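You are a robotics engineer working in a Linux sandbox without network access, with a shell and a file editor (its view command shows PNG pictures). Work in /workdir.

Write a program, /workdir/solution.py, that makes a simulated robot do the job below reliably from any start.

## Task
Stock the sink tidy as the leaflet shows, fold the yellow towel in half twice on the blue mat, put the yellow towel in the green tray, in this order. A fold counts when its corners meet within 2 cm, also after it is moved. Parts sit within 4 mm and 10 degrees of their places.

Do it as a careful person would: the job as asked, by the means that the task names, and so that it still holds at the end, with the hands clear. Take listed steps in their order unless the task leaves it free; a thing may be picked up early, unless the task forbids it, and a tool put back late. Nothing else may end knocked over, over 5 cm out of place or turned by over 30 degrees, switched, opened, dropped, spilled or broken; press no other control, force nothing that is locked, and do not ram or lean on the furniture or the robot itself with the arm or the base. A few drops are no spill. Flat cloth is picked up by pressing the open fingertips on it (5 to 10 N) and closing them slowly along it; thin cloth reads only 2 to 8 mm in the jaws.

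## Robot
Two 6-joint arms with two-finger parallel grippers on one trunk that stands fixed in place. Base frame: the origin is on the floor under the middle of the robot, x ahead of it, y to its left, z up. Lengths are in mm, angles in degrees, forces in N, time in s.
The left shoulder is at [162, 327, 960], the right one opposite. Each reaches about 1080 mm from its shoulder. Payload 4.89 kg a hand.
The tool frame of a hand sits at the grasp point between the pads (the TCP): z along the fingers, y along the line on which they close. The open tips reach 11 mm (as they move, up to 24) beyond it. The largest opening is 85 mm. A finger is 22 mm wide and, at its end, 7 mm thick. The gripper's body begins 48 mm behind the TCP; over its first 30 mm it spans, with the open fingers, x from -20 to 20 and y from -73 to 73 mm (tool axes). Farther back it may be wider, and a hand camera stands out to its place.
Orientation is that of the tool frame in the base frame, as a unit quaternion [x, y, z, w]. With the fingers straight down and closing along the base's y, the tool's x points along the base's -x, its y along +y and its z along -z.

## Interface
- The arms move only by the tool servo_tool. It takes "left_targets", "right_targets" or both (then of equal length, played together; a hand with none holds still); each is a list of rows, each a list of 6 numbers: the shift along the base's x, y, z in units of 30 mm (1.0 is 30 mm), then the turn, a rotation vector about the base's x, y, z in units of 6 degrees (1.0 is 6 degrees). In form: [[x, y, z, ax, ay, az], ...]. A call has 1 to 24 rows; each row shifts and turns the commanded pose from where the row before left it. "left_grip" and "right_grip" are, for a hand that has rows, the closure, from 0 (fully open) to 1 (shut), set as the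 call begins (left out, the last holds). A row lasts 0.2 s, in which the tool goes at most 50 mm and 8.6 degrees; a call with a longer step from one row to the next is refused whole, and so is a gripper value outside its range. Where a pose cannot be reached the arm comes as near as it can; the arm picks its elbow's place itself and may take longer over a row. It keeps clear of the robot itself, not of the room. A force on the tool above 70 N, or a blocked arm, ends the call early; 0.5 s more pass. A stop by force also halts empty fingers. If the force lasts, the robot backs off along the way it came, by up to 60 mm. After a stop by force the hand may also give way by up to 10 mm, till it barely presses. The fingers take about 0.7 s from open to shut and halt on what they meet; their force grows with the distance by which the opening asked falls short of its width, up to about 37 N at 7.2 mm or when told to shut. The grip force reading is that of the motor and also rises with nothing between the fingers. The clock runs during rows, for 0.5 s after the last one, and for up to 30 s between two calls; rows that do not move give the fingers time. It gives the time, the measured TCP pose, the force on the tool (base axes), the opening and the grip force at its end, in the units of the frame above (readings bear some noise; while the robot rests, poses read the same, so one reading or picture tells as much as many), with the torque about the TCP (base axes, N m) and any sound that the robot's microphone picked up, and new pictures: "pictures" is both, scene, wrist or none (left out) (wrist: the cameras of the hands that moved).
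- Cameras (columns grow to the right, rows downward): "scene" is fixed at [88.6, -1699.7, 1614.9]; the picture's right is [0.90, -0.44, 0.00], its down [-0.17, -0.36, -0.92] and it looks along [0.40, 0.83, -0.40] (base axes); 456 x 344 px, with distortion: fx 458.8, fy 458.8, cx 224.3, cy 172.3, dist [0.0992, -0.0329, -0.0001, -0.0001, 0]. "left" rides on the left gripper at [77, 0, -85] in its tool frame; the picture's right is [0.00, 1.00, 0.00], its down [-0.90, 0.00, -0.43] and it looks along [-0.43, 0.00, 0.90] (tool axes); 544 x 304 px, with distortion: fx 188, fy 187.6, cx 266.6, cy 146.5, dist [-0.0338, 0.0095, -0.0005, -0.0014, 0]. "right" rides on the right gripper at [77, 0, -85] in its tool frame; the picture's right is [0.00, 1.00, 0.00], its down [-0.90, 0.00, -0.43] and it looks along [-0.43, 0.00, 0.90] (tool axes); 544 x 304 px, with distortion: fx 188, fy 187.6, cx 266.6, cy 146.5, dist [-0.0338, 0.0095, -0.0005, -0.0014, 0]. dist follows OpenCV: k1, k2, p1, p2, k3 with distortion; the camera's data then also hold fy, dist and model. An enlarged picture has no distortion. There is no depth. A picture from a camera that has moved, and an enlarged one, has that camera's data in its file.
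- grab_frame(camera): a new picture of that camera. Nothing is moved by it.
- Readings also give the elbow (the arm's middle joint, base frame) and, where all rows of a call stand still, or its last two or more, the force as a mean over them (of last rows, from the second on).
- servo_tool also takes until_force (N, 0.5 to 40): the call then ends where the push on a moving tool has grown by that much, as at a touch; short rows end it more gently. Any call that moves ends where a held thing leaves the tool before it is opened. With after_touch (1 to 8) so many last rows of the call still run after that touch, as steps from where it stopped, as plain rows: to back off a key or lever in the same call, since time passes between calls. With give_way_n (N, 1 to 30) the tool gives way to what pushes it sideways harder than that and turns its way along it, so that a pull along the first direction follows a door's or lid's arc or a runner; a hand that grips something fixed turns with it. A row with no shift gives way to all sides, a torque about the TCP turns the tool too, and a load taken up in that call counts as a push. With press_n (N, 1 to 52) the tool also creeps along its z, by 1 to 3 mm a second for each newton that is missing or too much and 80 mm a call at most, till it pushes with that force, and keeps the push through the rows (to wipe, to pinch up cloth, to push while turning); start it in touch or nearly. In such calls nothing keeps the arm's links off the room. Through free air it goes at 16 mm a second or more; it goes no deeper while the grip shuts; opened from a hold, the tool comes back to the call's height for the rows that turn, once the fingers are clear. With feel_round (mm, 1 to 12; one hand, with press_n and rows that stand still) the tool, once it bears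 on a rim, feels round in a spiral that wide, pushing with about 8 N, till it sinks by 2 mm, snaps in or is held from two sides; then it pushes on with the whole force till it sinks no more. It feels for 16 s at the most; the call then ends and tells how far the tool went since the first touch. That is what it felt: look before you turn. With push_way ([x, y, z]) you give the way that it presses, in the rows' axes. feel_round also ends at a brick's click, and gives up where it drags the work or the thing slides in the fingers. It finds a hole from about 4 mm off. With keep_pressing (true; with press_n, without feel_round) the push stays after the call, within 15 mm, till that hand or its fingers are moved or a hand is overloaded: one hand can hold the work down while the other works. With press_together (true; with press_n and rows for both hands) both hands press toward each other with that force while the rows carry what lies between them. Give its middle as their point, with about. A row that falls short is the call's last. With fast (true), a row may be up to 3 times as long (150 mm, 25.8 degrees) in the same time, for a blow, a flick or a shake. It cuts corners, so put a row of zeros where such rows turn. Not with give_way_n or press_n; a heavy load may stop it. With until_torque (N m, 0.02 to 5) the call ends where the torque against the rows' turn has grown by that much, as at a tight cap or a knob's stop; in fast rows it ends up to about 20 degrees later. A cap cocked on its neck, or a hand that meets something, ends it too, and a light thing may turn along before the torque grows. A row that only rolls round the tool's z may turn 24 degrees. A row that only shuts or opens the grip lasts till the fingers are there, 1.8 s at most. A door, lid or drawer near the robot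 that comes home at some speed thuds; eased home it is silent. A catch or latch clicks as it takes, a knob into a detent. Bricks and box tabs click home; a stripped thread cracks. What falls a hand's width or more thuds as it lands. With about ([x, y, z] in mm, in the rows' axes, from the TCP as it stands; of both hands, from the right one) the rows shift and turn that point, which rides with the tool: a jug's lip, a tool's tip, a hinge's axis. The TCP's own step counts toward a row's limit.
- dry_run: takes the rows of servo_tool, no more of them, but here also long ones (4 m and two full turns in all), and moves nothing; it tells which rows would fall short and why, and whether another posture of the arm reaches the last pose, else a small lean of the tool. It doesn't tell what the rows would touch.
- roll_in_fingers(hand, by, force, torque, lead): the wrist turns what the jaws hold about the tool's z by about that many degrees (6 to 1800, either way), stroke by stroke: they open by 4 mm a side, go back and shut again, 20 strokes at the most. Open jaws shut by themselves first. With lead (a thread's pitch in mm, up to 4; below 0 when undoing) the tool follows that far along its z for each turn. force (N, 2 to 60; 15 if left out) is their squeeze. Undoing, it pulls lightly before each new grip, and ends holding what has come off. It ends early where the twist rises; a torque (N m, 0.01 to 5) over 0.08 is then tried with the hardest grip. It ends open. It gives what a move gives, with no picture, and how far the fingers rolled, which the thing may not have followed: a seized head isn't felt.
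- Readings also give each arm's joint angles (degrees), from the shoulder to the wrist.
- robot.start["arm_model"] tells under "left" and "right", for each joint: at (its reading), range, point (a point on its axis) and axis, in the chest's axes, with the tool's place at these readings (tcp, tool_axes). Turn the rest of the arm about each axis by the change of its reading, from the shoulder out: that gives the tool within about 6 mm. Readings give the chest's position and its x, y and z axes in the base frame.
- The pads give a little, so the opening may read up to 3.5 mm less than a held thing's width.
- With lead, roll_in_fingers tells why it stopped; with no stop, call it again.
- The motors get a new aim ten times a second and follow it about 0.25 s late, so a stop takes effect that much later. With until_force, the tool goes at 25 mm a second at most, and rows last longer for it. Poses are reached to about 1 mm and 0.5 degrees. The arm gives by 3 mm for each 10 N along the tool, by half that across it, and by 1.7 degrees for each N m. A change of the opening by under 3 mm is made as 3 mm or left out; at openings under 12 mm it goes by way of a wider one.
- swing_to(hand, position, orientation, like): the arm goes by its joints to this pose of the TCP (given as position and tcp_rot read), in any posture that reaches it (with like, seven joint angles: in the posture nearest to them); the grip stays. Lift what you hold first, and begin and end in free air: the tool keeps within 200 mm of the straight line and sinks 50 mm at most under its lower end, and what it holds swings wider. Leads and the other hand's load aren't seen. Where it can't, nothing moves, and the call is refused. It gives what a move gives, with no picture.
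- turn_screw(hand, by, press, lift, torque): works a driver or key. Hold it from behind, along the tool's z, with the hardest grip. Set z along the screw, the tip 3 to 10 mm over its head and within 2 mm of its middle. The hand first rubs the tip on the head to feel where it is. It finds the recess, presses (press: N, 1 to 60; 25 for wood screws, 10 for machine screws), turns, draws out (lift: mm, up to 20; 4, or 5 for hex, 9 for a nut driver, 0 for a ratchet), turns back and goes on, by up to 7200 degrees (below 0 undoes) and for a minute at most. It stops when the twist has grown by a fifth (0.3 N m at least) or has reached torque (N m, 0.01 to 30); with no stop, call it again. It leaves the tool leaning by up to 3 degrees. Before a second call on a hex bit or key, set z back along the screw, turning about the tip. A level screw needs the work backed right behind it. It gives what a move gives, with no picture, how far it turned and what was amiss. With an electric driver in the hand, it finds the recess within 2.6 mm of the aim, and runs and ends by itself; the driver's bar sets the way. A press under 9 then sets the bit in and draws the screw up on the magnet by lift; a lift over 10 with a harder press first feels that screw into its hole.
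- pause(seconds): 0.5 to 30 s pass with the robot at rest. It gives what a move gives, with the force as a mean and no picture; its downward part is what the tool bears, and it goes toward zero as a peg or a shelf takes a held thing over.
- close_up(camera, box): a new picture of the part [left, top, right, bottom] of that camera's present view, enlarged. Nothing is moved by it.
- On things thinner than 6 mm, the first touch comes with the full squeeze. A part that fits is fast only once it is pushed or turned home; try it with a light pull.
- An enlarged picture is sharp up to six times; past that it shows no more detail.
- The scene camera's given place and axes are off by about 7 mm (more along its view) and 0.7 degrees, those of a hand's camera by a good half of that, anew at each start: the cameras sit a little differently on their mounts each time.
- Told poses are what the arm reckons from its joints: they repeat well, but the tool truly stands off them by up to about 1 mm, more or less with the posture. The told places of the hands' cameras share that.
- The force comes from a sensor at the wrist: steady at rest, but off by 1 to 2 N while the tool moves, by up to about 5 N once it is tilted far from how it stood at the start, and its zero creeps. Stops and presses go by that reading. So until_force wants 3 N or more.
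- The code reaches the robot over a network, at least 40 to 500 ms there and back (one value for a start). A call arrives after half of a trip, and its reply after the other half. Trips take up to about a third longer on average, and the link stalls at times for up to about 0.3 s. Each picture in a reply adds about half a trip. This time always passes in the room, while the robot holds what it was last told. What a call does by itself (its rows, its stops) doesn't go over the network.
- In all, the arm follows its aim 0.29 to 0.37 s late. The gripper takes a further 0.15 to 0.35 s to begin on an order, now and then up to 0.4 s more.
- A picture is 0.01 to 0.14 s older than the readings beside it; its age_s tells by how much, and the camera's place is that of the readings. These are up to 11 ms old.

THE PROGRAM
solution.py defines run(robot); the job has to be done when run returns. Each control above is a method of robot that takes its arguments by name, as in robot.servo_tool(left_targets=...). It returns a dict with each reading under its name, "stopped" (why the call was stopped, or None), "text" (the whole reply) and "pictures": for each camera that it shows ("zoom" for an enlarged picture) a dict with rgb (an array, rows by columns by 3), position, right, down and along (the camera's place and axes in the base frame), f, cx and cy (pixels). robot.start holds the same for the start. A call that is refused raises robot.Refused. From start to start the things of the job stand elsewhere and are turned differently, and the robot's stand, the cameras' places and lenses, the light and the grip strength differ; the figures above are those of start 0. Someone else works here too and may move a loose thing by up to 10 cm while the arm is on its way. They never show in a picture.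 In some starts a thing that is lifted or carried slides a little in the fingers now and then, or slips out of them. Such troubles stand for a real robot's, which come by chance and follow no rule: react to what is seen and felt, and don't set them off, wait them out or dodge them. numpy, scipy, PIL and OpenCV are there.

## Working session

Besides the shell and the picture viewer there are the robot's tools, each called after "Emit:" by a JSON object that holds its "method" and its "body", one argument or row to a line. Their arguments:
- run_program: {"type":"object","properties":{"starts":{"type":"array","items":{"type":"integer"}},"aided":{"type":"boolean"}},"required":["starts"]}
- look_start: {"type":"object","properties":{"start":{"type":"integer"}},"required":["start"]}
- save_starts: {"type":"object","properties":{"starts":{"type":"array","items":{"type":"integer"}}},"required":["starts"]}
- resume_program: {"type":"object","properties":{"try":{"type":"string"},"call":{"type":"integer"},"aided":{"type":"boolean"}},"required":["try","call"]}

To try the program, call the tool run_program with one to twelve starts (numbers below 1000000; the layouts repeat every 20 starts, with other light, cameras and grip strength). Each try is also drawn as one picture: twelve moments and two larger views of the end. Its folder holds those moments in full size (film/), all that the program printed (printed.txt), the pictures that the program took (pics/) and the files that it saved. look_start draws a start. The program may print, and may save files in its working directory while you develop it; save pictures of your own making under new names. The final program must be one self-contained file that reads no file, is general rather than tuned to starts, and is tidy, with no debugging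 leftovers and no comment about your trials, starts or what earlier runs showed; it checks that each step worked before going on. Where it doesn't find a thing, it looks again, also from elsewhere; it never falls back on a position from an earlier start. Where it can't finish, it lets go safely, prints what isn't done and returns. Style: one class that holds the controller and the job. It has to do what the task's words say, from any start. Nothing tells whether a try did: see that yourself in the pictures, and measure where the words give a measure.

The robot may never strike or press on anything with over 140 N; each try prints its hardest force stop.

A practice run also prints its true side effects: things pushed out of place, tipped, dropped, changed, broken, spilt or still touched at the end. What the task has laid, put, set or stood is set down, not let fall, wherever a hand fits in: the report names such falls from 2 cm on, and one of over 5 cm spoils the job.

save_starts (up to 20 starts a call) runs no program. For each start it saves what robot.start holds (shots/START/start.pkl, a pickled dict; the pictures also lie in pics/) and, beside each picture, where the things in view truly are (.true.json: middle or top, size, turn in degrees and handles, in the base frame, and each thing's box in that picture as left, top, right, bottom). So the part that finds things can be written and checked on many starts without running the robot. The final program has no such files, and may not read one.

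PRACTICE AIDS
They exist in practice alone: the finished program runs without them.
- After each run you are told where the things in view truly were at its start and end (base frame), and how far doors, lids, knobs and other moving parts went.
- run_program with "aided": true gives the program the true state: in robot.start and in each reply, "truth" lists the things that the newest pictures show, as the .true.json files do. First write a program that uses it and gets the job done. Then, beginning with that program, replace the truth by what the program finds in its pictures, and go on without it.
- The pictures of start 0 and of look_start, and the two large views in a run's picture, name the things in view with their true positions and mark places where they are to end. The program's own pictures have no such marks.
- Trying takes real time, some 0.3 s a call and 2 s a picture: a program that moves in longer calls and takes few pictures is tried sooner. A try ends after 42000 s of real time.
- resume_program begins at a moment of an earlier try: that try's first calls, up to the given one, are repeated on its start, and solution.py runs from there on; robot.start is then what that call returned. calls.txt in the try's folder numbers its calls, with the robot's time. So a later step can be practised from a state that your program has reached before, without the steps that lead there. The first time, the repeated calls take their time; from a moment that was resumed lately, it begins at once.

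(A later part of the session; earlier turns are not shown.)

```bash
cd /workdir; mkdir -p tmp/idx; for s in 340 341 343 345 346 347 350 351 353 354 355 358; do echo "== $s"; awk '/^TAIL/{f=1} f' runs/064_start$s/log.txt | grep -E "^(TAIL|SHEET|SHOT|PEEK|FAIL|PINCH|HELD|END)" | cut -c1-230; done
```

```text
== 340
TAIL {'r': [2, -133], 'l': [-53, 152]} 3.0 ahead [7, 2] [[-44, 162, -5], [1, -132, 4]]
SHEET find_quad [[-46, 157, -31], [1, -132, 2], [-2, -129, 6], [-46, 152, -26]] 0.51 d12,d03 6 7 spread 295 t 327.6 call 160
SHOT scoop [[-40, 118, 25], [1, -132, 2], [-2, -129, 6], [-30, 143, 43]] [('l', 0, [8, 1, -3]), ('l', 3, [-8, 1, -31])] 2.8 [-31, 117, 24] t 343.7 call 166
END fold_twice r ([139, 200], 1) []
PINCH (2, 50) {'r': ([130, 154, 1], [13, 2, -6], 6.4)} t 365.7 call 177
FAIL FileNotFoundError(2, 'No such file or directory') Traceback (most recent call last):
PEEK end [[12, -133, 19], [-4, -131, 0], [-9, -127, 2], [22, -144, 14]] 0.27
== 341
TAIL {'r': [3, -142], 'l': [-48, 144]} 4.6 ahead [4, 2] [[-44, 149, -4], [10, -139, 13]]
SHEET find_quad [[-47, 151, -13], [1, -137, 13], [7, -144, 13], [-44, 138, -9]] 0.51 d12,d03 9 14 spread 301 t 268.2 call 148
SHOT scoop [[-39, 134, 41], [1, -137, 13], [6, -144, 13], [-31, 132, 40]] [('l', 0, [5, 0, -28]), ('l', 3, [-3, -1, -24])] 2.3 [-30, 113, 24] t 283.2 call 154
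END fold_twice r ([151, 185], 1) []
PINCH (2, 50) {'r': ([139, 140, 0], [10, 1, -7], 7.2)} t 303.0 call 165
FAIL FileNotFoundError(2, 'No such file or directory') Traceback (most recent call last):
PEEK end [[8, -150, 9], [0, -139, 0], [7, -145, 2], [17, -151, 9]] 0.27
== 343
TAIL {'r': [4, -145], 'l': [-52, 139]} 2.4 ahead [8, 2] [[-44, 145, -7], [7, -145, 7]]
SHEET find_quad [[-44, 141, -23], [6, -146, 6], [7, -149, 13], [-49, 132, -19]] 0.52 d12,d03 8 11 spread 297 t 514.6 call 268
SHOT scoop [[-42, 120, 37], [6, -146, 6], [7, -149, 13], [-46, 118, 39]] [('r', 0, [-2, -1, -22]), ('r', 3, [-6, 1, -23])] 2.8 [-33, 105, 24] t 531.2 call 274
END fold_twice l ([142, 186], 1) []
PINCH (2, 50) {'l': ([131, 139, 1], [-77, 7, 1], 6.4)} t 557.3 call 287
FAIL FileNotFoundError(2, 'No such file or directory') Traceback (most recent call last):
PEEK end [[15, -152, 11], [8, -150, 0], [7, -154, 2], [14, -154, 10]] 0.26
== 345
TAIL {'r': [3, -143], 'l': [-48, 143]} 1.6 ahead [3, 3] [[-46, 148, -6], [6, -143, 7]]
SHEET find_quad [[-46, 149, -13], [-15, -141, 7], [-15, -145, 11], [-47, 143, 2]] 0.51 d12,d03 6 16 spread 297 t 255.7 call 143
SHOT scoop [[-29, 131, 41], [-15, -141, 7], [-15, -145, 11], [-24, 127, 39]] [('l', 0, [1, 0, -27]), ('l', 3, [-3, -1, -22])] 2.2 [-26, 110, 25] t 270.5 call 149
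END fold_twice r ([152, 174], 10) []
PINCH (2, 50) {'r': ([137, 129, 0], [7, 1, -7], 7.0)} t 292.2 call 162
FAIL FileNotFoundError(2, 'No such file or directory') Traceback (most recent call last):
PEEK end [[-3, -153, 9], [-14, -143, 0], [-15, -147, 1], [1, -153, 8]] 0.26
== 346
TAIL {'r': [0, -144], 'l': [-47, 142]} 3.3 ahead [2, 6] [[-44, 147, -9], [6, -142, 11]]
SHEET find_quad [[-44, 148, -10], [-2, -143, 5], [-4, -145, 7], [-42, 137, -6]] 0.52 d12,d03 3 12 spread 296 t 261.8 call 142
SHOT scoop [[-34, 127, 39], [-2, -143, 5], [-4, -145, 8], [-34, 124, 39]] [('r', 0, [-2, -1, -25]), ('r', 3, [-2, 1, -23])] 2.8 [-29, 107, 24] t 277.4 call 148
END fold_twice l ([151, 181], 1) []
PINCH (2, 50) {'l': ([138, 135, 1], [-81, 8, 1], 8.0)} t 298.4 call 159
FAIL FileNotFoundError(2, 'No such file or directory') Traceback (most recent call last):
PEEK end [[7, -153, 11], [0, -146, 0], [-1, -148, 2], [9, -152, 9]] 0.27
== 347
TAIL {'r': [23, -158], 'l': [-44, 124]} 5.0 ahead [2, -14] [[-43, 128, 0], [28, -159, 6]]
SHEET find_quad [[-43, 128, -1], [25, -159, 3], [22, -160, 9], [-38, 117, 1]] 0.51 d12,d03 7 12 spread 295 t 390.5 call 252
SHOT scoop [[-28, 110, 42], [25, -159, 3], [22, -160, 9], [-20, 105, 38]] [('l', 0, [5, 1, -29]), ('l', 3, [-1, 0, -21])] 3.3 [-17, 88, 25] t 404.6 call 258
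END fold_twice r ([158, 174], 1) []
PINCH (2, 50) {'r': ([148, 128, 1], [13, 2, -7], 7.0)} t 422.2 call 269
FAIL FileNotFoundError(2, 'No such file or directory') Traceback (most recent call last):
PEEK end [[40, -192, 12], [42, -185, 0], [40, -187, 1], [50, -192, 17]] 0.27
== 350
TAIL {'r': [2, -142], 'l': [-53, 143]} 2.7 ahead [9, 3] [[-46, 150, -7], [4, -142, 6]]
SHEET find_quad [[-45, 148, -25], [1, -142, 4], [3, -144, 12], [-50, 135, -18]] 0.51 d12,d03 8 16 spread 298 t 244.9 call 156
SHOT scoop [[-41, 128, 43], [1, -142, 4], [2, -144, 11], [-39, 130, 45]] [('l', 0, [0, 0, -30]), ('l', 3, [-3, 0, -33])] 2.4 [-36, 104, 25] t 258.9 call 162
END fold_twice r ([141, 188], 1) []
PINCH (2, 50) {'r': ([131, 141, 0], [12, 2, -7], 6.4)} t 278.9 call 176
FAIL FileNotFoundError(2, 'No such file or directory') Traceback (most recent call last):
PEEK end [[12, -148, 12], [2, -141, 0], [1, -143, 2], [16, -150, 12]] 0.27
== 351
TAIL {'r': [20, -146], 'l': [-48, 137]} 8.1 ahead [4, -13] [[-42, 136, -2], [29, -150, 8]]
SHEET find_quad [[-56, 134, -14], [27, -150, 9], [45, -149, 9], [-41, 122, -2]] 0.45 d12,d03 18 23 spread 301 t 286.2 call 160
SHOT scoop [[-42, 115, 43], [27, -151, 9], [44, -149, 6], [-25, 109, 36]] [('l', 0, [6, 0, -29]), ('l', 3, [-9, -1, -17])] 1.9 [-31, 94, 25] t 300.7 call 166
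END fold_twice r ([141, 173], 3) []
PINCH (2, 50) {'r': ([140, 130, 4], [194, 22, -4], 1.9)} t 330.0 call 183
END fold_twice r ([151, 156], 4) []
PINCH (2, 50) {'r': ([150, 112, 5], [193, 21, -1], 4.7)} t 353.9 call 198
FAIL Trouble('a move ended early: stopped in row 4 (right hand): the force on the too  (-inset, 13)], step=16, rest=1)
PEEK end [[6, -88, 72], [11, -164, 10], [29, -166, 5], [23, -86, 62]] 0.24
== 353
TAIL {'r': [1, -141], 'l': [-53, 144]} 2.1 ahead [9, 4] [[-46, 148, -8], [4, -142, 4]]
SHEET find_quad [[-44, 146, -27], [-2, -142, 1], [-7, -145, 7], [-48, 137, -20]] 0.52 d12,d03 8 12 spread 295 t 239.1 call 142
SHOT scoop [[-43, 124, 38], [-2, -143, 1], [-7, -145, 7], [-43, 124, 40]] [('l', 0, [2, 1, -23]), ('l', 3, [2, -1, -24])] 2.8 [-37, 106, 25] t 253.5 call 148
END fold_twice r ([142, 185], 1) []
PINCH (2, 50) {'r': ([130, 140, 1], [11, 1, -7], 7.8)} t 275.4 call 162
FAIL FileNotFoundError(2, 'No such file or directory') Traceback (most recent call last):
PEEK end [[1, -147, 14], [1, -146, 0], [-3, -148, 2], [2, -148, 13]] 0.26
== 354
TAIL {'r': [3, -141], 'l': [-49, 144]} 3.4 ahead [4, 2] [[-45, 148, -6], [5, -142, 7]]
SHEET find_quad [[-48, 147, -10], [3, -142, 5], [2, -143, 7], [-44, 134, -5]] 0.51 d12,d03 2 14 spread 294 t 255.7 call 147
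SHEET find_quad [[-48, 147, -11], [3, -142, 5], [2, -143, 7], [-44, 134, -6]] 0.51 d12,d03 2 14 spread 294 t 266.0 call 153
SHOT scoop [[-48, 147, -11], [3, -142, 5], [2, -143, 7], [-44, 134, -6]] [] 55.7 [-33, 264, 13] t 275.4 call 157
FAIL Trouble('a move ended early: stopped in row 8 (left hand): the force on the tool l last):
PEEK end [[-48, 147, -11], [3, -142, 5], [2, -143, 7], [-44, 134, -6]] 0.51
== 355
TAIL {'r': [21, -138], 'l': [-35, 147]} 4.3 ahead [-10, -16] [[-31, 151, 0], [20, -132, 0]]
TAIL {'r': [8, -140], 'l': [-49, 145]} 3.3 ahead [4, -3] [[-43, 150, -5], [6, -136, 0]]
SHEET find_quad [[-55, 145, -21], [7, -137, 0], [73, -129, 5], [-4, 150, 16]] 0.51 d12,d03 67 63 spread 303 t 280.4 call 162
SHOT scoop [[-50, 122, 38], [7, -137, 0], [74, -129, 5], [17, 130, 37]] [('l', 0, [18, 0, -22])] 2.0 [-28, 109, 24] t 294.2 call 168
END fold_twice r ([136, 192], 1) []
PINCH (2, 50) {'r': ([129, 147, 1], [13, 5, -6], 7.1)} t 312.9 call 179
FAIL FileNotFoundError(2, 'No such file or directory') Traceback (most recent call last):
PEEK end [[14, -147, 15], [12, -140, 0], [77, -128, 5], [80, -129, 2]] 0.26
== 358
TAIL {'r': [1, -143], 'l': [-48, 143]} 2.9 ahead [3, 4] [[-47, 148, -5], [5, -141, 9]]
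SHEET find_quad [[-47, 149, -8], [-2, -140, 7], [-1, -147, 9], [-44, 137, -4]] 0.52 d12,d03 7 13 spread 300 t 449.9 call 257
SHOT scoop [[-39, 130, 41], [-2, -140, 7], [-1, -147, 9], [-29, 128, 38]] [('r', 0, [-6, 0, -26]), ('r', 3, [3, 0, -21])] 2.2 [-29, 111, 25] t 465.1 call 263
END fold_twice l ([153, 182], 1) []
PINCH (2, 50) {'l': ([139, 136, 0], [-81, 7, 1], 5.9)} t 488.8 call 277
FAIL FileNotFoundError(2, 'No such file or directory') Traceback (most recent call last):
PEEK end [[7, -151, 10], [-2, -143, 0], [0, -149, 1], [13, -150, 8]] 0.26
```

```bash
cd /workdir && for s in 354 351 355; do echo "== $s"; grep -vE "^   press" runs/064_start$s/log.txt | awk '/^LANE/{f=1} f' | cut -c1-260; ls runs/064_start$s | tr '\n' ' '; done
```

```text
== 354
LANE [759, -85]
  mv travel 136.6 {'l': [708, -85, 830, 0, 0, 0]} [('l', [145, 93])] ap 332 err [0.6] gap [85.1, 85.1] 
 pic 024_calibratel call 84
   mount left [-1.6, 1.1, 0.1, 0.2] 0.77 0.56
 pic 025_find_brinkl call 85
BRINK [619.4, -85.4] [619.5, -85.4] -0.4 0.46
  mv travel 141.4 {'l': [766, -82, 1040, 90, 10, -7]} [('l', [144, 45])] ap 342 err [1.2] gap [85.1, 85.1] 
 pic 026_spread_outl call 87
CORN spread_out [(1.72, 'c1', 4, 1, [-198, -110]), (0.73, 'c0', 11, 2, [-23, 57]), (-0.88, 'c0', 55, 2, [-129, -39])] c2 [293, 5, 26]
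 pic 027_spread_outl call 88
SHEET spread_out [[164, 82, 2], [328, 93, 1], [293, 5, 26], [122, -76, 0]] 0.25 d12,d03 98 163 spread 266 t 141.4 call 88
  mv travel 145.2 {'l': [786, -13, 820, 10, 0, 0]} [('l', [135, 45])] ap 355 err [0.9] gap [38.4, 85.1] 
 pic 028_straddlel call 90
TIP straddle l ([164, 77], 3, 39) [(0, [0, 4, 2])]
  mv straddle 147.4 {'l': [792, -9, 808, 3, 36, 2]} [('l', [92, 71])] ap 354 err [0.8] gap [38.4, 85.1] 
  mv straddle 149.0 {'l': [792, -9, 748, 3, 36, 2]} [('l', [32, 189])] ap 354 err [1.2] gap [38.4, 85.1] 
  mv travel 154.5 {'r': [942, -4, 824, 176, 19, -1]} [('r', [101, 21])] ap 44 err [1.3] gap [38.4, 38.4] 
 pic 029_take_firstr call 94
CORN best [(1.79, 'c1', 2, 1, [-201, -109]), (0.5, 'c1', 63, 1, [-103, -13]), (-1.58, 'c1', 46, 1, [57, 136])] c2 [293, 5, 26]
  mv travel 156.3 {'r': [941, -1, 794, 175, 16, -3]} [('r', [84, 5])] ap 38 err [1.0] gap [38.4, 38.4] 
  mv pinch 157.9 {'r': [941, -1, 762, 175, 16, -3]} [('r', [67, 6])] ap 29 err [0.5] gap [38.4, 38.4] 
  mv pinch 159.1 {'r': [941, -1, 744, 175, 16, -3]} [('r', [55, 6])] ap 19 err [1.0] gap [38.4, 38.4] 
  mv pinch 171.8 {'r': [942, -17, 749, 176, 16, -6]} [('r', [54, 7])] ap 21 err [4.0] gap [38.4, 2.4] 
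PINCH (1, 38) {'r': ([322, 71, 4], [176, 16, -6], 2.4)} t 171.8 call 105
  jaws 0 [(1.6, 26.2)]
  mv follow 178.3 {'l': [895, 25, 1160, -45, 25, -12], 'r': [894, -200, 1160, 90, 15, 4]} [('l', [33, 17]), ('r', [53, 7])] ap 20 err [0.2, 2.5] gap [1.6, 1.9] 
   ! 182.7 stopped in row 18 (left hand): the force on the tool changed by as muc []
  mv stretch 182.7 {'l': [896, 103, 1160, -45, 25, -12]} [('l', [272, 17])] ap 174 err [9.7] gap [1.6, 1.9] stopped in row 18 (left hand): the force
PEEK taut [[273, 184, 414], [276, -115, 413], [278, -67, 30], [277, 195, 71]] 0.07
TAUT 293 [-3.0, 1.4] [(0, [5, 1, 3]), (1, [3, 0, 3])]
  mv follow 184.6 {'l': [896, 54, 1112, -45, 22, -10], 'r': [893, -229, 1157, 90, 16, 4]} [('l', [246, 31]), ('r', [268, 14])] ap 235 err [0.4, 0.5] gap [1.6, 1.9] 
PEEK lay_forward_hang [[273, 145, 365], [277, -146, 413], [267, -175, 30], [283, 101, 19]] 0.08
HELD [('r', 1, [4, -1, 3]), ('l', 0, [6, 1, 4])] t 184.6 call 111
  mv follow 188.3 {'l': [651, 56, 935, -45, 0, 0], 'r': [648, -227, 980, 90, 0, 0]} [('l', [203, 21]), ('r', [238, 21])] ap 197 err [0.3, 0.4] gap [1.6, 1.9] 
  mv follow 190.7 {'l': [693, 56, 764, -45, 0, 0], 'r': [690, -227, 764, 90, 0, 0]} [('l', [73, 183]), ('r', [72, 237])] ap 195 err [0.9, 0.4] gap [1.6, 1.9] 
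  jaws 32 [(31.7, 0.1), (32.0, 0.0)]
  mv let_go 194.4 {'l': [677, 56, 854, -46, 0, 0], 'r': [675, -227, 854, 90, 0, 0]} [('l', [72, 191]), ('r', [72, 261])] ap 195 err [0.9, 0.5] gap [31.7, 32.0] 
  mv travel 197.8 {'l': [430, 470, 1090, 0, 0, 0]} [('l', [135, 191])] ap 194 err [0.7] gap [31.7, 32.0] 
  mv travel 199.8 {'r': [789, -108, 1000, 90, 0, 0]} [('r', [121, 70])] ap 414 err [1.0] gap [31.7, 84.8] 
 pic 032_find_quadr call 118
SHEET find_quad [[79, 145, 14], [85, -146, 4], [241, -176, 0], [257, 111, 12]] 0.61 d12,d03 159 180 spread 359 t 199.8 call 118
QUAD flatten [[267, 117, 8], [241, -174, 1], [12, 151, 3], [-1, -147, 3]]
  mv travel 202.5 {'r': [845, -241, 821, 84, -1, 0]} [('r', [75, 69])] ap 414 err [1.2] gap [31.7, 41.9] 
  mv travel 206.8 {'l': [869, 6, 823, 84, -2, -12]} [('l', [113, 22])] ap 133 err [0.5] gap [41.6, 41.9] 
 pic 033_take_edgel call 121
END take_edge l ([268, 116], 9) [(3, [-11, -5, 12])]
 pic 034_take_edger call 122
END take_edge r ([241, -173], 2) [(2, [0, -2, 0])]
  mv travel 208.7 {'l': [870, 4, 793, 84, -2, -12]} [('l', [106, 22])] ap 133 err [0.6] gap [41.6, 41.9] 
  mv travel 209.9 {'r': [845, -241, 791, 84, -1, 0]} [('r', [53, 107])] ap 129 err [0.7] gap [41.6, 41.9] 
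  mv pinch 211.5 {'l': [870, 4, 761, 84, -2, -12], 'r': [845, -241, 759, 84, -1, 0]} [('l', [74, 24]), ('r', [40, 110])] ap 128 err [1.0, 0.7] gap [41.6, 41.9] 
  mv pinch 212.7 {'l': [870, 4, 743, 84, -2, -12], 'r': [845, -241, 741, 84, -1, 0]} [('l', [56, 29]), ('r', [39, 113])] ap 129 err [0.7, 0.7] gap [41.6, 41.9] 
  mv pinch 224.6 {'l': [852, 5, 746, 85, -6, -12], 'r': [828, -239, 746, 84, -5, 1]} [('l', [52, 29]), ('r', [45, 113])] ap 128 err [3.9, 3.8] gap [2.9, 2.4] 
PINCH (1, 42) {'l': ([231, 91, 1], [85, -6, -11], 2.9), 'r': ([209, -152, 1], [84, -5, 1], 2.4)} t 224.6 call 133
  mv follow 226.0 {'l': [847, 5, 790, 85, -6, -11], 'r': [823, -238, 790, 84, -5, 1]} [('l', [52, 28]), ('r', [42, 113])] ap 128 err [3.5, 1.8] gap [2.9, 2.4] 
LANE [759, -119]
  mv follow 230.8 {'l': [508, -14, 1120, 100, 2, -12], 'r': [549, -256, 1120, 99, 0, 0]} [('l', [96, 30]), ('r', [55, 113])] ap 126 err [0.7, 0.8] gap [2.9, 2.4] 
  mv follow 237.6 {'l': [947, 60, 785, 100, 9, -15], 'r': [988, -182, 785, 99, 12, 3]} [('l', [68, 30]), ('r', [30, 20])] ap 127 err [0.5, 0.7] gap [2.9, 2.4] 
  mv follow 241.5 {'l': [687, 16, 817, 100, 2, -12], 'r': [728, -226, 817, 99, 0, 0]} [('l', [68, 28]), ('r', [30, 18])] ap 129 err [0.9, 0.3] gap [2.9, 2.4] 
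 pic 035_sight_tailr call 139
 pic 036_sight_taill call 140
TAIL {'r': [3, -141], 'l': [-49, 144]} 3.4 ahead [4, 2] [[-45, 148, -6], [5, -142, 7]]
  mv follow 243.6 {'l': [649, 12, 795, 100, 2, -12], 'r': [693, -229, 795, 100, 0, 0]} [('l', [108, 163]), ('r', [83, 224])] ap 129 err [0.7, 0.7] gap [2.9, 2.4] 
  mv follow 245.7 {'l': [608, 5, 753, 100, 2, -12], 'r': [653, -236, 753, 100, 0, 0]} [('l', [66, 158]), ('r', [68, 239])] ap 129 err [0.5, 0.3] gap [2.9, 2.4] 
  jaws 28 [(28.0, 0.0), (28.5, 0.0)]
  mv follow 250.1 {'l': [569, -2, 830, 100, 2, -12], 'r': [613, -243, 830, 100, 0, 0]} [('l', [66, 152]), ('r', [68, 238])] ap 129 err [0.6, 0.3] gap [28.0, 28.5] 
  mv travel 253.7 {'l': [430, 470, 1090, 0, 0, 0]} [('l', [143, 153])] ap 128 err [0.5] gap [28.0, 28.5] 
  mv travel 255.7 {'r': [679, -120, 1000, 90, 0, 0]} [('r', [111, 166])] ap 385 err [1.2] gap [28.0, 85.1] 
 pic 037_find_quadr call 147
SHEET find_quad [[-48, 147, -10], [3, -142, 5], [2, -143, 7], [-44, 134, -5]] 0.51 d12,d03 2 14 spread 294 t 255.7 call 147
QUAD jut_out [[150, 187, 4], [206, -107, 1], [-8, 260, 99], [2, -144, 1]]
  mv travel 258.5 {'r': [815, -80, 782, 90, 0, 0]} [('r', [97, 90])] ap 385 err [1.5] gap [28.0, 0.0] 
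  mv shove 259.9 {'r': [815, -80, 742, 90, 0, 0]} [('r', [57, 94])] ap 415 err [1.1] gap [28.0, 0.0] 
  mv shove 262.4 {'r': [781, -80, 742, 90, 0, 0]} [('r', [56, 97])] ap 412 err [1.4] gap [28.0, 0.0] 
  mv shove 264.0 {'r': [791, -80, 812, 90, 0, 0]} [('r', [56, 112])] ap 411 err [2.4] gap [28.0, 0.0] 
  mv travel 266.0 {'r': [692, -92, 1000, 90, 0, 0]} [('r', [125, 113])] ap 382 err [0.4] gap [28.0, 85.1] 
 pic 038_find_quadr call 153
SHEET find_quad [[-48, 147, -11], [3, -142, 5], [2, -143, 7], [-44, 134, -6]] 0.51 d12,d03 2 14 spread 294 t 266.0 call 153
QUAD jut_out [[151, 187, 2], [207, -106, 1], [-14, 276, 21], [0, -138, 99]]
  mv travel 269.7 {'r': [430, -470, 1090, 0, 0, 0]} [('r', [284, 143])] ap 333 err [1.0] gap [28.0, 85.1] 
  mv travel 273.2 {'l': [584, 141, 809, -18, -16, -49]} [('l', [60, 323])] ap 332 err [0.4] gap [56.0, 85.1] 
   ! 275.4 stopped in row 8 (left hand): the force on the tool passed its limit a ['stops so far: 1, the hardest at 85 N']
  mv scoop 275.4 {'l': [581, 107, 729, -18, -16, -49]} [('l', [-13, 323])] ap 454 err [47.4] gap [55.7, 85.1] stopped in row 8 (left hand): the force 
SHOT scoop [[-48, 147, -11], [3, -142, 5], [2, -143, 7], [-44, 134, -6]] [] 55.7 [-33, 264, 13] t 275.4 call 157
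FAIL Trouble('a move ended early: stopped in row 8 (left hand): the force on the tool l last):
  File "solution.py", line 11, in run
    j.fold_towel()
    ~~~~~~~~~~~~^^
  File "/workdir/src/cloth.py", line 653, in fold_towel
    self.fold_twice()
    ~~~~~~~~~~~~~~~^^
  File "/workdir/src/cloth.py", line 593, in fold_twice
    self.scoop(front, plans[skew], 56)
    ~~~~~~~~~~^^^^^^^^^^^^^^^^^^^^^^^^
  File "/workdir/dev6.py", line 72, in scoop
    try: return super().scoop(hand,*a)
                ~~~~~~~~~~~~~^^^^^^^^^
  File "/workdir/src/cloth.py", line 514, in scoop
    self.must(self.move({hand: poses[1:3]}, step=15))
    ~~~~~~~~~^^^^^^^^^^^^^^^^^^^^^^^^^^^^^^^^^^^^^^^^
  File "/workdir/src/motion.py", line 221, in must
    raise Trouble("a move ended early: " + stopped)
motion.Trouble: a move ended early: stopped in row 8 (left hand): the force on the tool passed its limit at 85 N (the readings are from after the stop); the commanded pose is now the measured one

PEEK end [[-48, 147, -11], [3, -142, 5], [2, -143, 7], [-44, 134, -6]] 0.51
001_calibratel.pkl 002_surveyl.pkl 003_calibrater.pkl 004_surveyr.pkl 005_surveyl.pkl 006_surveyr.pkl 007_calibratel.pkl 008_overviewl.pkl 009_takel.pkl 010_putl.pkl 011_seatedl.pkl 012_takel.pkl 013_putl.pkl 014_seatedl.pkl 015_takel.pkl 016_putl.pkl 017_seatedl.pkl 018_takel.pkl 019_putl.pkl 020_seatedl.pkl 021_takel.pkl 022_putl.pkl 023_seatedl.pkl 024_calibratel.pkl 025_find_brinkl.pkl 026_spread_outl.pkl 027_spread_outl.pkl 028_straddlel.pkl 029_take_firstr.pkl 030_taut.png 031_lay_forward_hang.png 032_find_quadr.pkl 033_take_edgel.pkl 034_take_edger.pkl 035_sight_tailr.pkl 036_sight_taill.pkl 037_find_quadr.pkl 038_find_quadr.pkl 039_scoop.png 040_end.png calls.txt film film.png log.txt pics printed.txt solution.py == 351
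LANE [763, -125]
  mv travel 169.1 {'l': [712, -125, 830, 1, 0, 0]} [('l', [98, 65])] ap 329 err [1.1] gap [84.9, 85.2] 
 pic 027_calibratel call 101
   mount left [1.5, 3.5, -2.3, 0.0] 0.63 0.58
 pic 028_find_brinkl call 102
BRINK [623.5, -125.9] [622.7, -125.9] -0.1 0.48
  mv travel 173.6 {'l': [772, -120, 1040, 90, 10, -7]} [('l', [122, 20])] ap 319 err [1.4] gap [84.9, 85.2] 
 pic 029_spread_outl call 104
CORN spread_out [(1.71, 'c1', 4, 1, [-198, -107]), (0.73, 'c0', 11, 2, [-19, 61]), (0.1, 'c0', 50, 2, [-95, -3])] c2 [290, -57, 26]
 pic 030_spread_outl call 105
SHEET spread_out [[161, 21, 2], [325, 31, 1], [290, -57, 26], [118, -136, 0]] 0.25 d12,d03 98 163 spread 266 t 173.6 call 105
  mv travel 177.6 {'l': [785, -108, 820, 9, 0, 0]} [('l', [135, 20])] ap 347 err [1.1] gap [38.4, 85.2] 
 pic 031_straddlel call 107
TIP straddle l ([165, 19], 0, 38) [(0, [-3, 2, 2])]
  mv straddle 179.5 {'l': [795, -107, 807, 0, 28, 0]} [('l', [109, 21])] ap 326 err [1.1] gap [38.4, 85.2] 
  mv straddle 182.1 {'l': [795, -107, 747, 0, 28, 0]} [('l', [49, 109])] ap 325 err [1.0] gap [38.4, 85.2] 
  mv travel 187.6 {'r': [939, -98, 823, 178, 8, -2]} [('r', [80, 14])] ap 49 err [1.1] gap [38.4, 38.4] 
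 pic 032_take_firstr call 111
CORN best [(1.79, 'c1', 3, 1, [-200, -109]), (0.8, 'c1', 63, 1, [-106, -15])] c2 [290, -57, 27]
  mv travel 189.1 {'r': [939, -102, 793, 175, 8, -2]} [('r', [69, 14])] ap 46 err [0.6] gap [38.4, 38.4] 
  mv pinch 190.8 {'r': [939, -102, 761, 175, 8, -2]} [('r', [53, 18])] ap 33 err [0.6] gap [38.4, 38.4] 
  mv pinch 192.0 {'r': [939, -102, 743, 175, 8, -2]} [('r', [48, 21])] ap 24 err [0.2] gap [38.4, 38.4] 
  mv pinch 201.0 {'r': [939, -119, 746, 176, 8, -6]} [('r', [48, 20])] ap 26 err [3.8] gap [38.4, 1.9] 
PINCH (1, 38) {'r': ([317, 7, 2], [176, 8, -6], 1.9)} t 201.0 call 119
  jaws 0 [(1.6, 42.1)]
  mv follow 207.7 {'l': [898, -14, 1160, -45, 28, -15], 'r': [898, -239, 1160, 91, 16, 3]} [('l', [48, 18]), ('r', [47, 14])] ap 20 err [0.6, 3.3] gap [1.6, 1.9] 
   ! 212.2 stopped in row 18 (left hand): the force on the tool changed by as muc []
  mv stretch 212.2 {'l': [898, 64, 1160, -45, 28, -15]} [('l', [273, 17])] ap 173 err [7.3] gap [1.6, 1.9] stopped in row 18 (left hand): the force
PEEK taut [[275, 181, 414], [272, -117, 420], [276, -61, 33], [273, 204, 80]] 0.07
TAUT 292 [-2.4, 2.2] [(0, [1, -2, 5]), (1, [7, 0, -4])]
  mv follow 214.1 {'l': [898, 15, 1112, -45, 22, -10], 'r': [898, -268, 1157, 91, 16, 3]} [('l', [246, 15]), ('r', [269, 19])] ap 234 err [0.7, 1.1] gap [1.6, 1.9] 
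PEEK lay_forward_hang [[275, 141, 366], [274, -149, 419], [266, -167, 30], [290, 107, 27]] 0.08
HELD [('r', 1, [6, -1, -4]), ('l', 0, [1, -1, 4])] t 214.1 call 125
  mv follow 217.7 {'l': [653, 15, 935, -45, 0, 0], 'r': [653, -267, 980, 91, 0, 0]} [('l', [158, 14]), ('r', [220, 14])] ap 197 err [0.5, 1.3] gap [1.6, 1.9] 
  mv follow 220.0 {'l': [695, 15, 764, -45, 0, 0], 'r': [695, -267, 764, 91, 0, 0]} [('l', [9, 161]), ('r', [9, 243])] ap 195 err [1.0, 0.4] gap [1.6, 1.9] 
  jaws 32 [(32.5, 0.0), (31.9, 0.1)]
  mv let_go 223.6 {'l': [679, 15, 855, -45, 0, 0], 'r': [679, -268, 854, 90, 0, 0]} [('l', [9, 169]), ('r', [8, 259])] ap 196 err [0.4, 0.7] gap [32.5, 31.9] 
  mv travel 227.3 {'l': [430, 470, 1090, 0, 0, 0]} [('l', [75, 169])] ap 196 err [0.4] gap [32.5, 31.9] 
  mv travel 229.4 {'r': [793, -148, 1000, 90, 0, 0]} [('r', [94, 80])] ap 423 err [0.9] gap [32.5, 84.9] 
 pic 035_find_quadr call 132
SHEET find_quad [[94, 139, 2], [83, -149, 3], [253, -170, 0], [257, 117, 14]] 0.61 d12,d03 171 165 spread 348 t 229.4 call 132
QUAD flatten [[264, 127, 6], [255, -168, 1], [10, 139, 2], [13, -154, 3]]
  mv travel 232.0 {'r': [862, -275, 821, 88, -1, 0]} [('r', [70, 80])] ap 424 err [0.7] gap [32.5, 41.9] 
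  mv travel 236.4 {'l': [870, -24, 824, 88, -2, -16]} [('l', [58, 20])] ap 144 err [1.2] gap [42.5, 41.9] 
 pic 036_take_edgel call 135
END take_edge l ([265, 128], 8) [(3, [-8, -10, 14])]
 pic 037_take_edger call 136
END take_edge r ([255, -168], 2) [(2, [-2, -1, 0])]
  mv travel 238.2 {'r': [862, -276, 791, 88, -1, 0]} [('r', [45, 98])] ap 142 err [0.9] gap [42.5, 41.9] 
  mv travel 239.7 {'l': [871, -24, 794, 88, -2, -16]} [('l', [64, 20])] ap 141 err [1.0] gap [42.5, 41.9] 
  mv pinch 241.3 {'l': [871, -24, 762, 88, -2, -16], 'r': [862, -276, 759, 88, -1, 0]} [('l', [46, 24]), ('r', [28, 99])] ap 144 err [0.5, 0.8] gap [42.5, 41.9] 
  mv pinch 242.6 {'l': [871, -24, 744, 88, -2, -16], 'r': [862, -276, 741, 88, -1, 0]} [('l', [35, 24]), ('r', [27, 103])] ap 144 err [0.3, 0.3] gap [42.5, 41.9] 
  mv pinch 254.3 {'l': [854, -25, 748, 88, -5, -16], 'r': [844, -276, 745, 87, -6, 0]} [('l', [35, 28]), ('r', [26, 101])] ap 143 err [3.8, 3.9] gap [3.7, 2.5] 
PINCH (1, 42) {'l': ([230, 101, 3], [88, -5, -16], 3.7), 'r': ([221, -149, 0], [87, -6, 0], 2.5)} t 254.3 call 147
  mv follow 256.5 {'l': [848, -25, 790, 88, -5, -16], 'r': [839, -275, 790, 87, -6, 0]} [('l', [35, 29]), ('r', [23, 101])] ap 142 err [2.6, 2.5] gap [2.5, 2.5] 
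LANE [763, 111]
  mv follow 261.7 {'l': [511, 217, 1120, 100, 3, -16], 'r': [554, -30, 1120, 99, 0, 0]} [('l', [37, 30]), ('r', [41, 96])] ap 142 err [1.2, 0.5] gap [2.5, 2.5] 
  mv follow 267.6 {'l': [949, 294, 785, 100, 3, -16], 'r': [993, 47, 785, 99, 32, 16]} [('l', [49, 46]), ('r', [16, 13])] ap 143 err [0.8, 1.1] gap [2.5, 2.5] 
< truncated lines 166-178 >
... 12], [-55, 132, 11], [25, -153, 5]]
  mv travel 290.4 {'r': [430, -470, 1090, 0, 0, 0]} [('r', [215, 49])] ap 329 err [0.7] gap [28.5, 85.2] 
  mv travel 293.5 {'l': [578, 240, 809, 13, 11, -51]} [('l', [60, 349])] ap 333 err [0.5] gap [56.4, 85.2] 
  mv scoop 296.2 {'l': [594, 205, 729, 13, 11, -51]} [('l', [-13, 442])] ap 466 err [0.3] gap [56.4, 85.2] 
  mv scoop 298.4 {'l': [591, 205, 766, 13, 11, -51]} [('l', [-13, 441])] ap 466 err [0.8] gap [56.4, 85.2] 
  jaws 0 [(1.9, 41.6)]
SHOT scoop [[-42, 115, 43], [27, -151, 9], [44, -149, 6], [-25, 109, 36]] [('l', 0, [6, 0, -29]), ('l', 3, [-9, -1, -17])] 1.9 [-31, 94, 25] t 300.7 call 166
  mv travel 307.7 {'r': [760, 264, 825, 193, 24, 3]} [('r', [80, 23])] ap 95 err [1.2] gap [1.9, 50.5] 
 pic 042_fold_twicer call 169
END fold_twice r ([141, 173], 3) []
  mv travel 309.4 {'r': [757, 261, 795, 193, 20, 2]} [('r', [50, 14])] ap 89 err [0.6] gap [1.9, 50.5] 
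  mv pinch 311.1 {'r': [757, 261, 763, 193, 20, 2]} [('r', [17, 16])] ap 76 err [0.4] gap [1.9, 50.5] 
  mv pinch 312.3 {'r': [757, 261, 745, 193, 20, 2]} [('r', [-1, 17])] ap 69 err [7.0] gap [1.9, 51.1] 
  mv pinch 330.0 {'r': [763, 242, 749, 194, 22, -4]} [('r', [-2, 13])] ap 66 err [3.9] gap [1.9, 1.9] 
PINCH (2, 50) {'r': ([140, 130, 4], [194, 22, -4], 1.9)} t 330.0 call 183
  jaws 32 [(31.9, 0.0)]
  mv let_go 334.5 {'r': [759, 256, 837, 194, 25, -2]} [('r', [3, 10])] ap 68 err [3.6] gap [1.9, 31.9] 
  mv travel 335.8 {'r': [757, 261, 825, 193, 20, 2]} [('r', [80, 14])] ap 98 err [0.4] gap [1.9, 49.9] 
 pic 043_fold_twicer call 187
END fold_twice r ([151, 156], 4) []
  mv travel 337.6 {'r': [767, 243, 795, 193, 20, 2]} [('r', [50, 14])] ap 96 err [0.3] gap [1.9, 49.9] 
  mv pinch 339.2 {'r': [767, 243, 763, 193, 20, 2]} [('r', [17, 23])] ap 84 err [0.5] gap [1.9, 49.9] 
  mv pinch 340.6 {'r': [767, 243, 745, 193, 20, 2]} [('r', [-1, 25])] ap 78 err [7.4] gap [1.9, 50.5] 
  mv pinch 353.9 {'r': [773, 224, 750, 193, 21, -1]} [('r', [-1, 28])] ap 84 err [3.4] gap [1.9, 4.7] 
PINCH (2, 50) {'r': ([150, 112, 5], [193, 21, -1], 4.7)} t 353.9 call 198
  mv follow 358.3 {'l': [639, 32, 797, 20, 13, -9], 'r': [789, 90, 797, 200, 0, 0]} [('l', [23, 300]), ('r', [-2, 5])] ap 23 err [1.5, 3.1] gap [1.9, 4.3] 
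   ! 359.6 stopped in row 4 (right hand): the force on the tool passed its limit  ['stops so far: 1, the hardest at 70 N']
  mv follow 359.6 {'l': [652, -11, 753, 22, 16, -12], 'r': [796, 58, 753, 202, 0, -14]} [('l', [38, 284]), ('r', [-11, 4])] ap 24 err [44.4, 44.9] gap [1.9, 4.3] stopped in row 4 (right hand): the force
FAIL Trouble('a move ended early: stopped in row 4 (right hand): the force on the too  (-inset, 13)], step=16, rest=1)
    ~~~~~~~~~~^^^^^^^^^^^^^^^^^^^^^^^^^^^^^^^^^^^^^^^^^^^^^^^^^^^^^^^^^^^^^^^
  File "/workdir/dev6.py", line 38, in glide
    super().glide(poses,way,path,**k); who=sys._getframe(1).f_code.co_name
    ~~~~~~~~~~~~~^^^^^^^^^^^^^^^^^^^^
  File "/workdir/src/cloth.py", line 242, in glide
    self.must(self.follow([{hand: (q + [*way * ahead, up, 0, 0, 0], None) for hand, q in poses.items()} for ahead, up in path], **options))
    ~~~~~~~~~^^^^^^^^^^^^^^^^^^^^^^^^^^^^^^^^^^^^^^^^^^^^^^^^^^^^^^^^^^^^^^^^^^^^^^^^^^^^^^^^^^^^^^^^^^^^^^^^^^^^^^^^^^^^^^^^^^^^^^^^^^^^^^
  File "/workdir/src/motion.py", line 221, in must
    raise Trouble("a move ended early: " + stopped)
motion.Trouble: a move ended early: stopped in row 4 (right hand): the force on the tool passed its limit at 70 N (the readings are from after the stop); the commanded pose is now the measured one

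PEEK end [[6, -88, 72], [11, -164, 10], [29, -166, 5], [23, -86, 62]] 0.24
001_calibratel.pkl 002_surveyl.pkl 003_calibrater.pkl 004_surveyr.pkl 005_surveyl.pkl 006_surveyr.pkl 007_calibratel.pkl 008_overviewl.pkl 009_takel.pkl 010_putl.pkl 011_seatedl.pkl 012_takel.pkl 013_calibratel.pkl 014_overviewl.pkl 015_takel.pkl 016_putl.pkl 017_seatedl.pkl 018_takel.pkl 019_putl.pkl 020_seatedl.pkl 021_takel.pkl 022_putl.pkl 023_seatedl.pkl 024_takel.pkl 025_putl.pkl 026_seatedl.pkl 027_calibratel.pkl 028_find_brinkl.pkl 029_spread_outl.pkl 030_spread_outl.pkl 031_straddlel.pkl 032_take_firstr.pkl 033_taut.png 034_lay_forward_hang.png 035_find_quadr.pkl 036_take_edgel.pkl 037_take_edger.pkl 038_sight_tailr.pkl 039_sight_taill.pkl 040_find_quadr.pkl 041_scoop.png 042_fold_twicer.pkl 043_fold_twicer.pkl 044_end.png calls.txt film film.png log.txt pics printed.txt solution.py == 355
LANE [764, -2]
  mv travel 151.7 {'l': [713, -2, 830, 0, 0, 0]} [('l', [117, 138])] ap 332 err [0.7] gap [85.3, 85.3] 
 pic 027_calibratel call 94
   mount left [-4.8, 3.8, 5.5, -0.2] 0.6 0.49
 pic 028_find_brinkl call 95
BRINK [624.0, -2.0] [619.9, -2.0] -0.2 0.34
  mv travel 156.2 {'l': [787, -14, 1040, 90, 7, -4]} [('l', [145, 44])] ap 372 err [1.3] gap [85.3, 85.3] 
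 pic 029_spread_outl call 97
CORN spread_out [(1.69, 'c1', 2, 1, [-198, -111]), (0.9, 'c0', 12, 2, [-20, 60]), (0.06, 'c0', 45, 2, [-93, -1])] c2 [297, -84, 21]
 pic 030_spread_outl call 98
SHEET spread_out [[164, -2, 2], [328, 8, 1], [297, -84, 21], [123, -159, 0]] 0.25 d12,d03 99 162 spread 265 t 156.2 call 98
  mv travel 159.8 {'l': [784, -13, 820, 12, 0, 0]} [('l', [124, 45])] ap 382 err [0.6] gap [38.4, 85.3] 
 pic 031_straddlel call 100
TIP straddle l ([165, -5], 0, 38) [(0, [-1, 3, 2])]
  mv straddle 161.8 {'l': [793, -8, 808, 0, 36, 0]} [('l', [92, 74])] ap 358 err [0.5] gap [38.4, 85.3] 
  mv straddle 163.4 {'l': [793, -8, 748, 0, 36, 0]} [('l', [32, 193])] ap 359 err [0.4] gap [38.4, 85.3] 
  mv travel 168.8 {'r': [940, -3, 824, 176, 19, -1]} [('r', [108, 21])] ap 47 err [1.4] gap [38.4, 38.1] 
 pic 032_take_firstr call 104
CORN best [(1.79, 'c1', 2, 1, [-199, -109]), (0.73, 'c1', 66, 1, [-103, -14]), (-1.28, 'c1', 47, 1, [70, 148])] c2 [297, -84, 21]
  mv travel 170.5 {'r': [941, -2, 794, 176, 16, -3]} [('r', [88, 6])] ap 41 err [0.8] gap [38.4, 38.1] 
  mv pinch 172.1 {'r': [941, -2, 762, 176, 16, -3]} [('r', [72, 7])] ap 31 err [0.5] gap [38.4, 38.1] 
  mv pinch 173.3 {'r': [941, -2, 744, 176, 16, -3]} [('r', [55, 8])] ap 21 err [0.1] gap [38.4, 38.1] 
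  mv pinch 183.1 {'r': [943, -18, 748, 176, 16, -6]} [('r', [53, 7])] ap 23 err [3.9] gap [38.4, 2.4] 
PINCH (1, 38) {'r': ([322, -15, 3], [176, 16, -6], 2.4)} t 183.1 call 113
  jaws 0 [(1.7, 24.2)]
  mv follow 189.6 {'l': [895, 110, 1160, -45, 22, -8], 'r': [895, -115, 1160, 90, 23, 8]} [('l', [32, 20]), ('r', [53, 6])] ap 24 err [0.5, 3.0] gap [1.7, 2.0] 
   ! 193.9 stopped in row 18 (left hand): the force on the tool changed by as muc []
  mv stretch 193.9 {'l': [895, 187, 1160, -45, 23, -9]} [('l', [276, 29])] ap 173 err [7.9] gap [1.7, 2.0] stopped in row 18 (left hand): the force
PEEK taut [[273, 185, 413], [269, -93, 430], [273, -67, 30], [271, 190, 72]] 0.07
TAUT 293 [-2.4, 2.8] [(0, [5, -1, 4]), (1, [-19, 0, -12])]
  mv follow 195.8 {'l': [895, 139, 1112, -45, 15, -5], 'r': [894, -144, 1157, 90, 19, 6]} [('l', [242, 20]), ('r', [272, 19])] ap 231 err [0.8, 1.5] gap [1.7, 2.0] 
PEEK lay_forward_hang [[272, 144, 367], [272, -125, 429], [279, -173, 29], [283, 103, 22]] 0.08
HELD [('r', 1, [-19, -1, -11]), ('l', 0, [5, -1, 3])] t 195.8 call 119
  mv follow 199.2 {'l': [650, 139, 935, -45, 0, 0], 'r': [649, -144, 980, 90, 0, 0]} [('l', [160, 19]), ('r', [250, 20])] ap 197 err [0.5, 1.2] gap [1.7, 2.0] 
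  mv follow 201.5 {'l': [692, 139, 764, -45, 0, 0], 'r': [691, -144, 764, 90, 0, 0]} [('l', [26, 221]), ('r', [74, 209])] ap 195 err [0.5, 0.8] gap [1.7, 2.0] 
  jaws 32 [(31.6, 0.0), (32.0, 0.1)]
  mv let_go 205.1 {'l': [677, 140, 854, -45, 0, 0], 'r': [677, -144, 854, 90, 0, 0]} [('l', [25, 230]), ('r', [74, 231])] ap 196 err [0.5, 0.7] gap [31.6, 32.0] 
  mv travel 208.3 {'l': [430, 470, 1090, 0, 0, 0]} [('l', [82, 230])] ap 197 err [0.5] gap [31.6, 32.0] 
  mv travel 210.3 {'r': [790, -24, 1000, 90, 0, 0]} [('r', [116, 35])] ap 396 err [0.2] gap [31.6, 84.7] 
 pic 035_find_quadr call 126
SHEET find_quad [[70, 144, 1], [93, -133, 21], [218, -161, 0], [236, 116, 0]] 0.56 d12,d03 130 169 spread 339 t 210.3 call 126
QUAD flatten [[240, 131, 7], [236, -162, 2], [20, 146, 6], [-4, -145, 2]]
  mv travel 212.6 {'r': [839, -155, 826, 89, -2, -28]} [('r', [64, 35])] ap 396 err [0.6] gap [31.6, 41.5] 
  mv travel 216.4 {'l': [844, 111, 821, 89, -1, 0]} [('l', [48, 68])] ap 45 err [0.9] gap [41.5, 41.5] 
 pic 036_take_edgel call 129
END take_edge l ([235, 132], 5) [(3, [1, -17, 0])]
 pic 037_take_edger call 130
END take_edge r ([238, -159], 5) [(2, [-20, -2, 0])]
  mv travel 218.2 {'r': [841, -152, 796, 90, -1, -28]} [('r', [36, 39])] ap 29 err [0.7] gap [41.5, 41.5] 
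  mv travel 219.6 {'l': [840, 112, 791, 90, -1, 0]} [('l', [46, 69])] ap 28 err [0.6] gap [41.5, 41.5] 
  mv pinch 221.2 {'l': [840, 112, 759, 90, -1, 0], 'r': [841, -152, 764, 90, -1, -28]} [('l', [45, 77]), ('r', [10, 41])] ap 42 err [0.6, 0.6] gap [41.5, 41.5] 
  mv pinch 222.4 {'l': [840, 112, 741, 90, -1, 0], 'r': [841, -152, 746, 90, -1, -28]} [('l', [42, 81]), ('r', [5, 44])] ap 42 err [0.6, 0.6] gap [41.5, 41.5] 
  mv pinch 235.0 {'l': [823, 111, 745, 90, -6, 0], 'r': [824, -155, 750, 92, -4, -28]} [('l', [44, 77]), ('r', [2, 50])] ap 43 err [4.0, 3.9] gap [3.7, 2.7] 
PINCH (1, 42) {'l': ([202, 114, 0], [90, -6, 0], 3.7), 'r': ([205, -152, 5], [92, -4, -28], 2.7)} t 235.0 call 142
  mv follow 236.4 {'l': [817, 112, 790, 90, -6, 0], 'r': [819, -155, 790, 92, -4, -28]} [('l', [44, 77]), ('r', [-4, 50])] ap 42 err [1.9, 3.3] gap [3.1, 2.7] 
LANE [760, -41]
  mv follow 240.9 {'l': [505, 73, 1120, 100, 0, 0], 'r': [550, -191, 1120, 101, 5, -28]} [('l', [52, 76]), ('r', [26, 52])] ap 42 err [0.8, 0.4] gap [3.1, 2.7] 
  mv follow 247.7 {'l': [945, 149, 785, 100, 7, 10], 'r': [991, -114, 785, 101, 28, -20]} [('l', [11, 14]), ('r', [38, 19])] ap 40 err [0.3, 0.6] gap [3.1, 2.7] 
  mv follow 251.6 {'l': [685, 104, 817, 100, 0, 0], 'r': [731, -159, 817, 101, 5, -28]} [('l', [11, 14]), ('r', [38, 14])] ap 43 err [0.5, 0.6] gap [3.1, 2.7] 
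 pic 038_sight_tailr call 148
 pic 039_sight_taill call 149
TAIL {'r': [21, -138], 'l': [-35, 147]} 4.3 ahead [-10, -16] [[-31, 151, 0], [20, -132, 0]]
  mv follow 256.1 {'l': [505, 73, 1120, 100, 0, 0], 'r': [550, -191, 1120, 101, 5, -28]} [('l', [86, 153]), ('r', [70, 145])] ap 43 err [1.0, 0.9] gap [3.1, 2.7] 
  mv follow 262.9 {'l': [933, 147, 785, 100, 7, 10], 'r': [979, -117, 785, 101, 24, -21]} [('l', [14, 25]), ('r', [48, 18])] ap 34 err [1.0, 1.3] gap [3.1, 2.7] 
  mv follow 266.8 {'l': [685, 104, 817, 100, 0, 0], 'r': [731, -159, 817, 101, 5, -28]} [('l', [14, 25]), ('r', [49, 14])] ap 34 err [0.6, 0.8] gap [3.1, 2.7] 
 pic 040_sight_tailr call 154
 pic 041_sight_taill call 155
TAIL {'r': [8, -140], 'l': [-49, 145]} 3.3 ahead [4, -3] [[-43, 150, -5], [6, -136, 0]]
  mv follow 268.4 {'l': [659, 104, 795, 101, 0, 0], 'r': [717, -157, 795, 102, 6, -27]} [('l', [82, 172]), ('r', [65, 169])] ap 44 err [0.7, 0.2] gap [3.1, 2.7] 
  mv follow 270.4 {'l': [619, 96, 753, 101, 0, 0], 'r': [677, -165, 753, 102, 6, -27]} [('l', [68, 167]), ('r', [59, 185])] ap 43 err [0.9, 0.8] gap [3.1, 2.7] 
  jaws 28 [(28.6, 0.1), (27.9, 0.0)]
  mv follow 274.8 {'l': [579, 89, 830, 101, 0, 0], 'r': [638, -172, 830, 102, 6, -27]} [('l', [68, 162]), ('r', [58, 229])] ap 43 err [0.4, 0.6] gap [28.6, 27.9] 
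  mv travel 278.4 {'l': [430, 470, 1090, 0, 0, 0]} [('l', [128, 162])] ap 43 err [0.6] gap [28.6, 27.9] 
  mv travel 280.4 {'r': [680, -43, 1000, 90, 0, 0]} [('r', [121, 132])] ap 363 err [0.7] gap [28.6, 84.7] 
 pic 042_find_quadr call 162
SHEET find_quad [[-55, 145, -21], [7, -137, 0], [73, -129, 5], [-4, 150, 16]] 0.51 d12,d03 67 63 spread 303 t 280.4 call 162
QUAD jut_out [[140, 192, 2], [209, -98, 1], [-52, 147, 16], [9, -144, 7]]
  mv travel 283.9 {'r': [430, -470, 1090, 0, 0, 0]} [('r', [272, 133])] ap 333 err [0.5] gap [28.6, 84.7] 
  mv travel 287.3 {'l': [575, 103, 809, 13, 12, -51]} [('l', [60, 349])] ap 332 err [1.1] gap [56.4, 84.7] 
  mv scoop 289.9 {'l': [591, 68, 729, 13, 12, -51]} [('l', [-13, 412])] ap 449 err [0.5] gap [56.4, 84.7] 
  mv scoop 291.8 {'l': [592, 68, 766, 13, 12, -51]} [('l', [-13, 412])] ap 446 err [0.3] gap [56.4, 84.7] 
  jaws 0 [(2.0, 24.0)]
SHOT scoop [[-50, 122, 38], [7, -137, 0], [74, -129, 5], [17, 130, 37]] [('l', 0, [18, 0, -22])] 2.0 [-28, 109, 24] t 294.2 call 168
  mv travel 298.8 {'r': [749, 127, 822, 13, 4, -1]} [('r', [46, 51])] ap 72 err [1.3] gap [2.0, 50.0] 
 pic 044_fold_twicer call 170
END fold_twice r ([136, 192], 1) []
  mv travel 300.2 {'r': [744, 126, 792, 13, 4, -1]} [('r', [27, 50])] ap 49 err [0.6] gap [2.0, 50.0] 
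  mv pinch 301.8 {'r': [744, 126, 760, 13, 4, -1]} [('r', [26, 58])] ap 36 err [0.6] gap [2.0, 50.0] 
  mv pinch 303.0 {'r': [744, 126, 742, 13, 4, -1]} [('r', [16, 62])] ap 30 err [1.0] gap [2.0, 50.0] 
  mv pinch 312.9 {'r': [749, 107, 746, 13, 5, -6]} [('r', [33, 60])] ap 37 err [4.0] gap [2.0, 7.1] 
PINCH (2, 50) {'r': ([129, 147, 1], [13, 5, -6], 7.1)} t 312.9 call 179
  mv follow 317.4 {'l': [628, -110, 797, 13, 0, 0], 'r': [790, -64, 797, 13, -11, -5]} [('l', [22, 144]), ('r', [27, 15])] ap 20 err [0.8, 2.0] gap [2.0, 7.1] 
  mv follow 319.5 {'l': [637, -154, 753, 13, 0, 0], 'r': [801, -106, 753, 13, -11, -5]} [('l', [68, 112]), ('r', [18, 49])] ap 22 err [1.0, 0.5] gap [2.0, 7.1] 
  jaws 28 [(27.9, 0.1), (27.9, 0.1)]
  mv follow 324.0 {'l': [648, -201, 830, 13, 0, 0], 'r': [812, -153, 830, 13, -11, -4]} [('l', [68, 60]), ('r', [-2, 57])] ap 23 err [0.5, 0.4] gap [27.9, 27.9] 
FAIL FileNotFoundError(2, 'No such file or directory') Traceback (most recent call last):
  File "solution.py", line 12, in run
    k=index(); j.variant=(k%2,(56,72)[k//2%2]); j.say('VARIANT',j.variant); print(j.variant)
  File "/workdir/devlib.py", line 86, in index
    os.close(os.open(f'/workdir/tmp/idx/{i}',os.O_CREAT|os.O_EXCL)); return i
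             ~~~~~~~^^^^^^^^^^^^^^^^^^^^^^^^^^^^^^^^^^^^^^^^^^^^^^
FileNotFoundError: [Errno 2] No such file or directory: '/workdir/tmp/idx/0'

PEEK end [[14, -147, 15], [12, -140, 0], [77, -128, 5], [80, -129, 2]] 0.26
001_calibratel.pkl 002_surveyl.pkl 003_calibrater.pkl 004_surveyr.pkl 005_surveyl.pkl 006_surveyr.pkl 007_calibratel.pkl 008_overviewl.pkl 009_takel.pkl 010_putl.pkl 011_seatedl.pkl 012_takel.pkl 013_calibratel.pkl 014_overviewl.pkl 015_takel.pkl 016_putl.pkl 017_seatedl.pkl 018_takel.pkl 019_putl.pkl 020_seatedl.pkl 021_takel.pkl 022_putl.pkl 023_seatedl.pkl 024_takel.pkl 025_putl.pkl 026_seatedl.pkl 027_calibratel.pkl 028_find_brinkl.pkl 029_spread_outl.pkl 030_spread_outl.pkl 031_straddlel.pkl 032_take_firstr.pkl 033_taut.png 034_lay_forward_hang.png 035_find_quadr.pkl 036_take_edgel.pkl 037_take_edger.pkl 038_sight_tailr.pkl 039_sight_taill.pkl 040_sight_tailr.pkl 041_sight_taill.pkl 042_find_quadr.pkl 043_scoop.png 044_fold_twicer.pkl 045_end.png calls.txt film film.png log.txt pics printed.txt solution.py 
```

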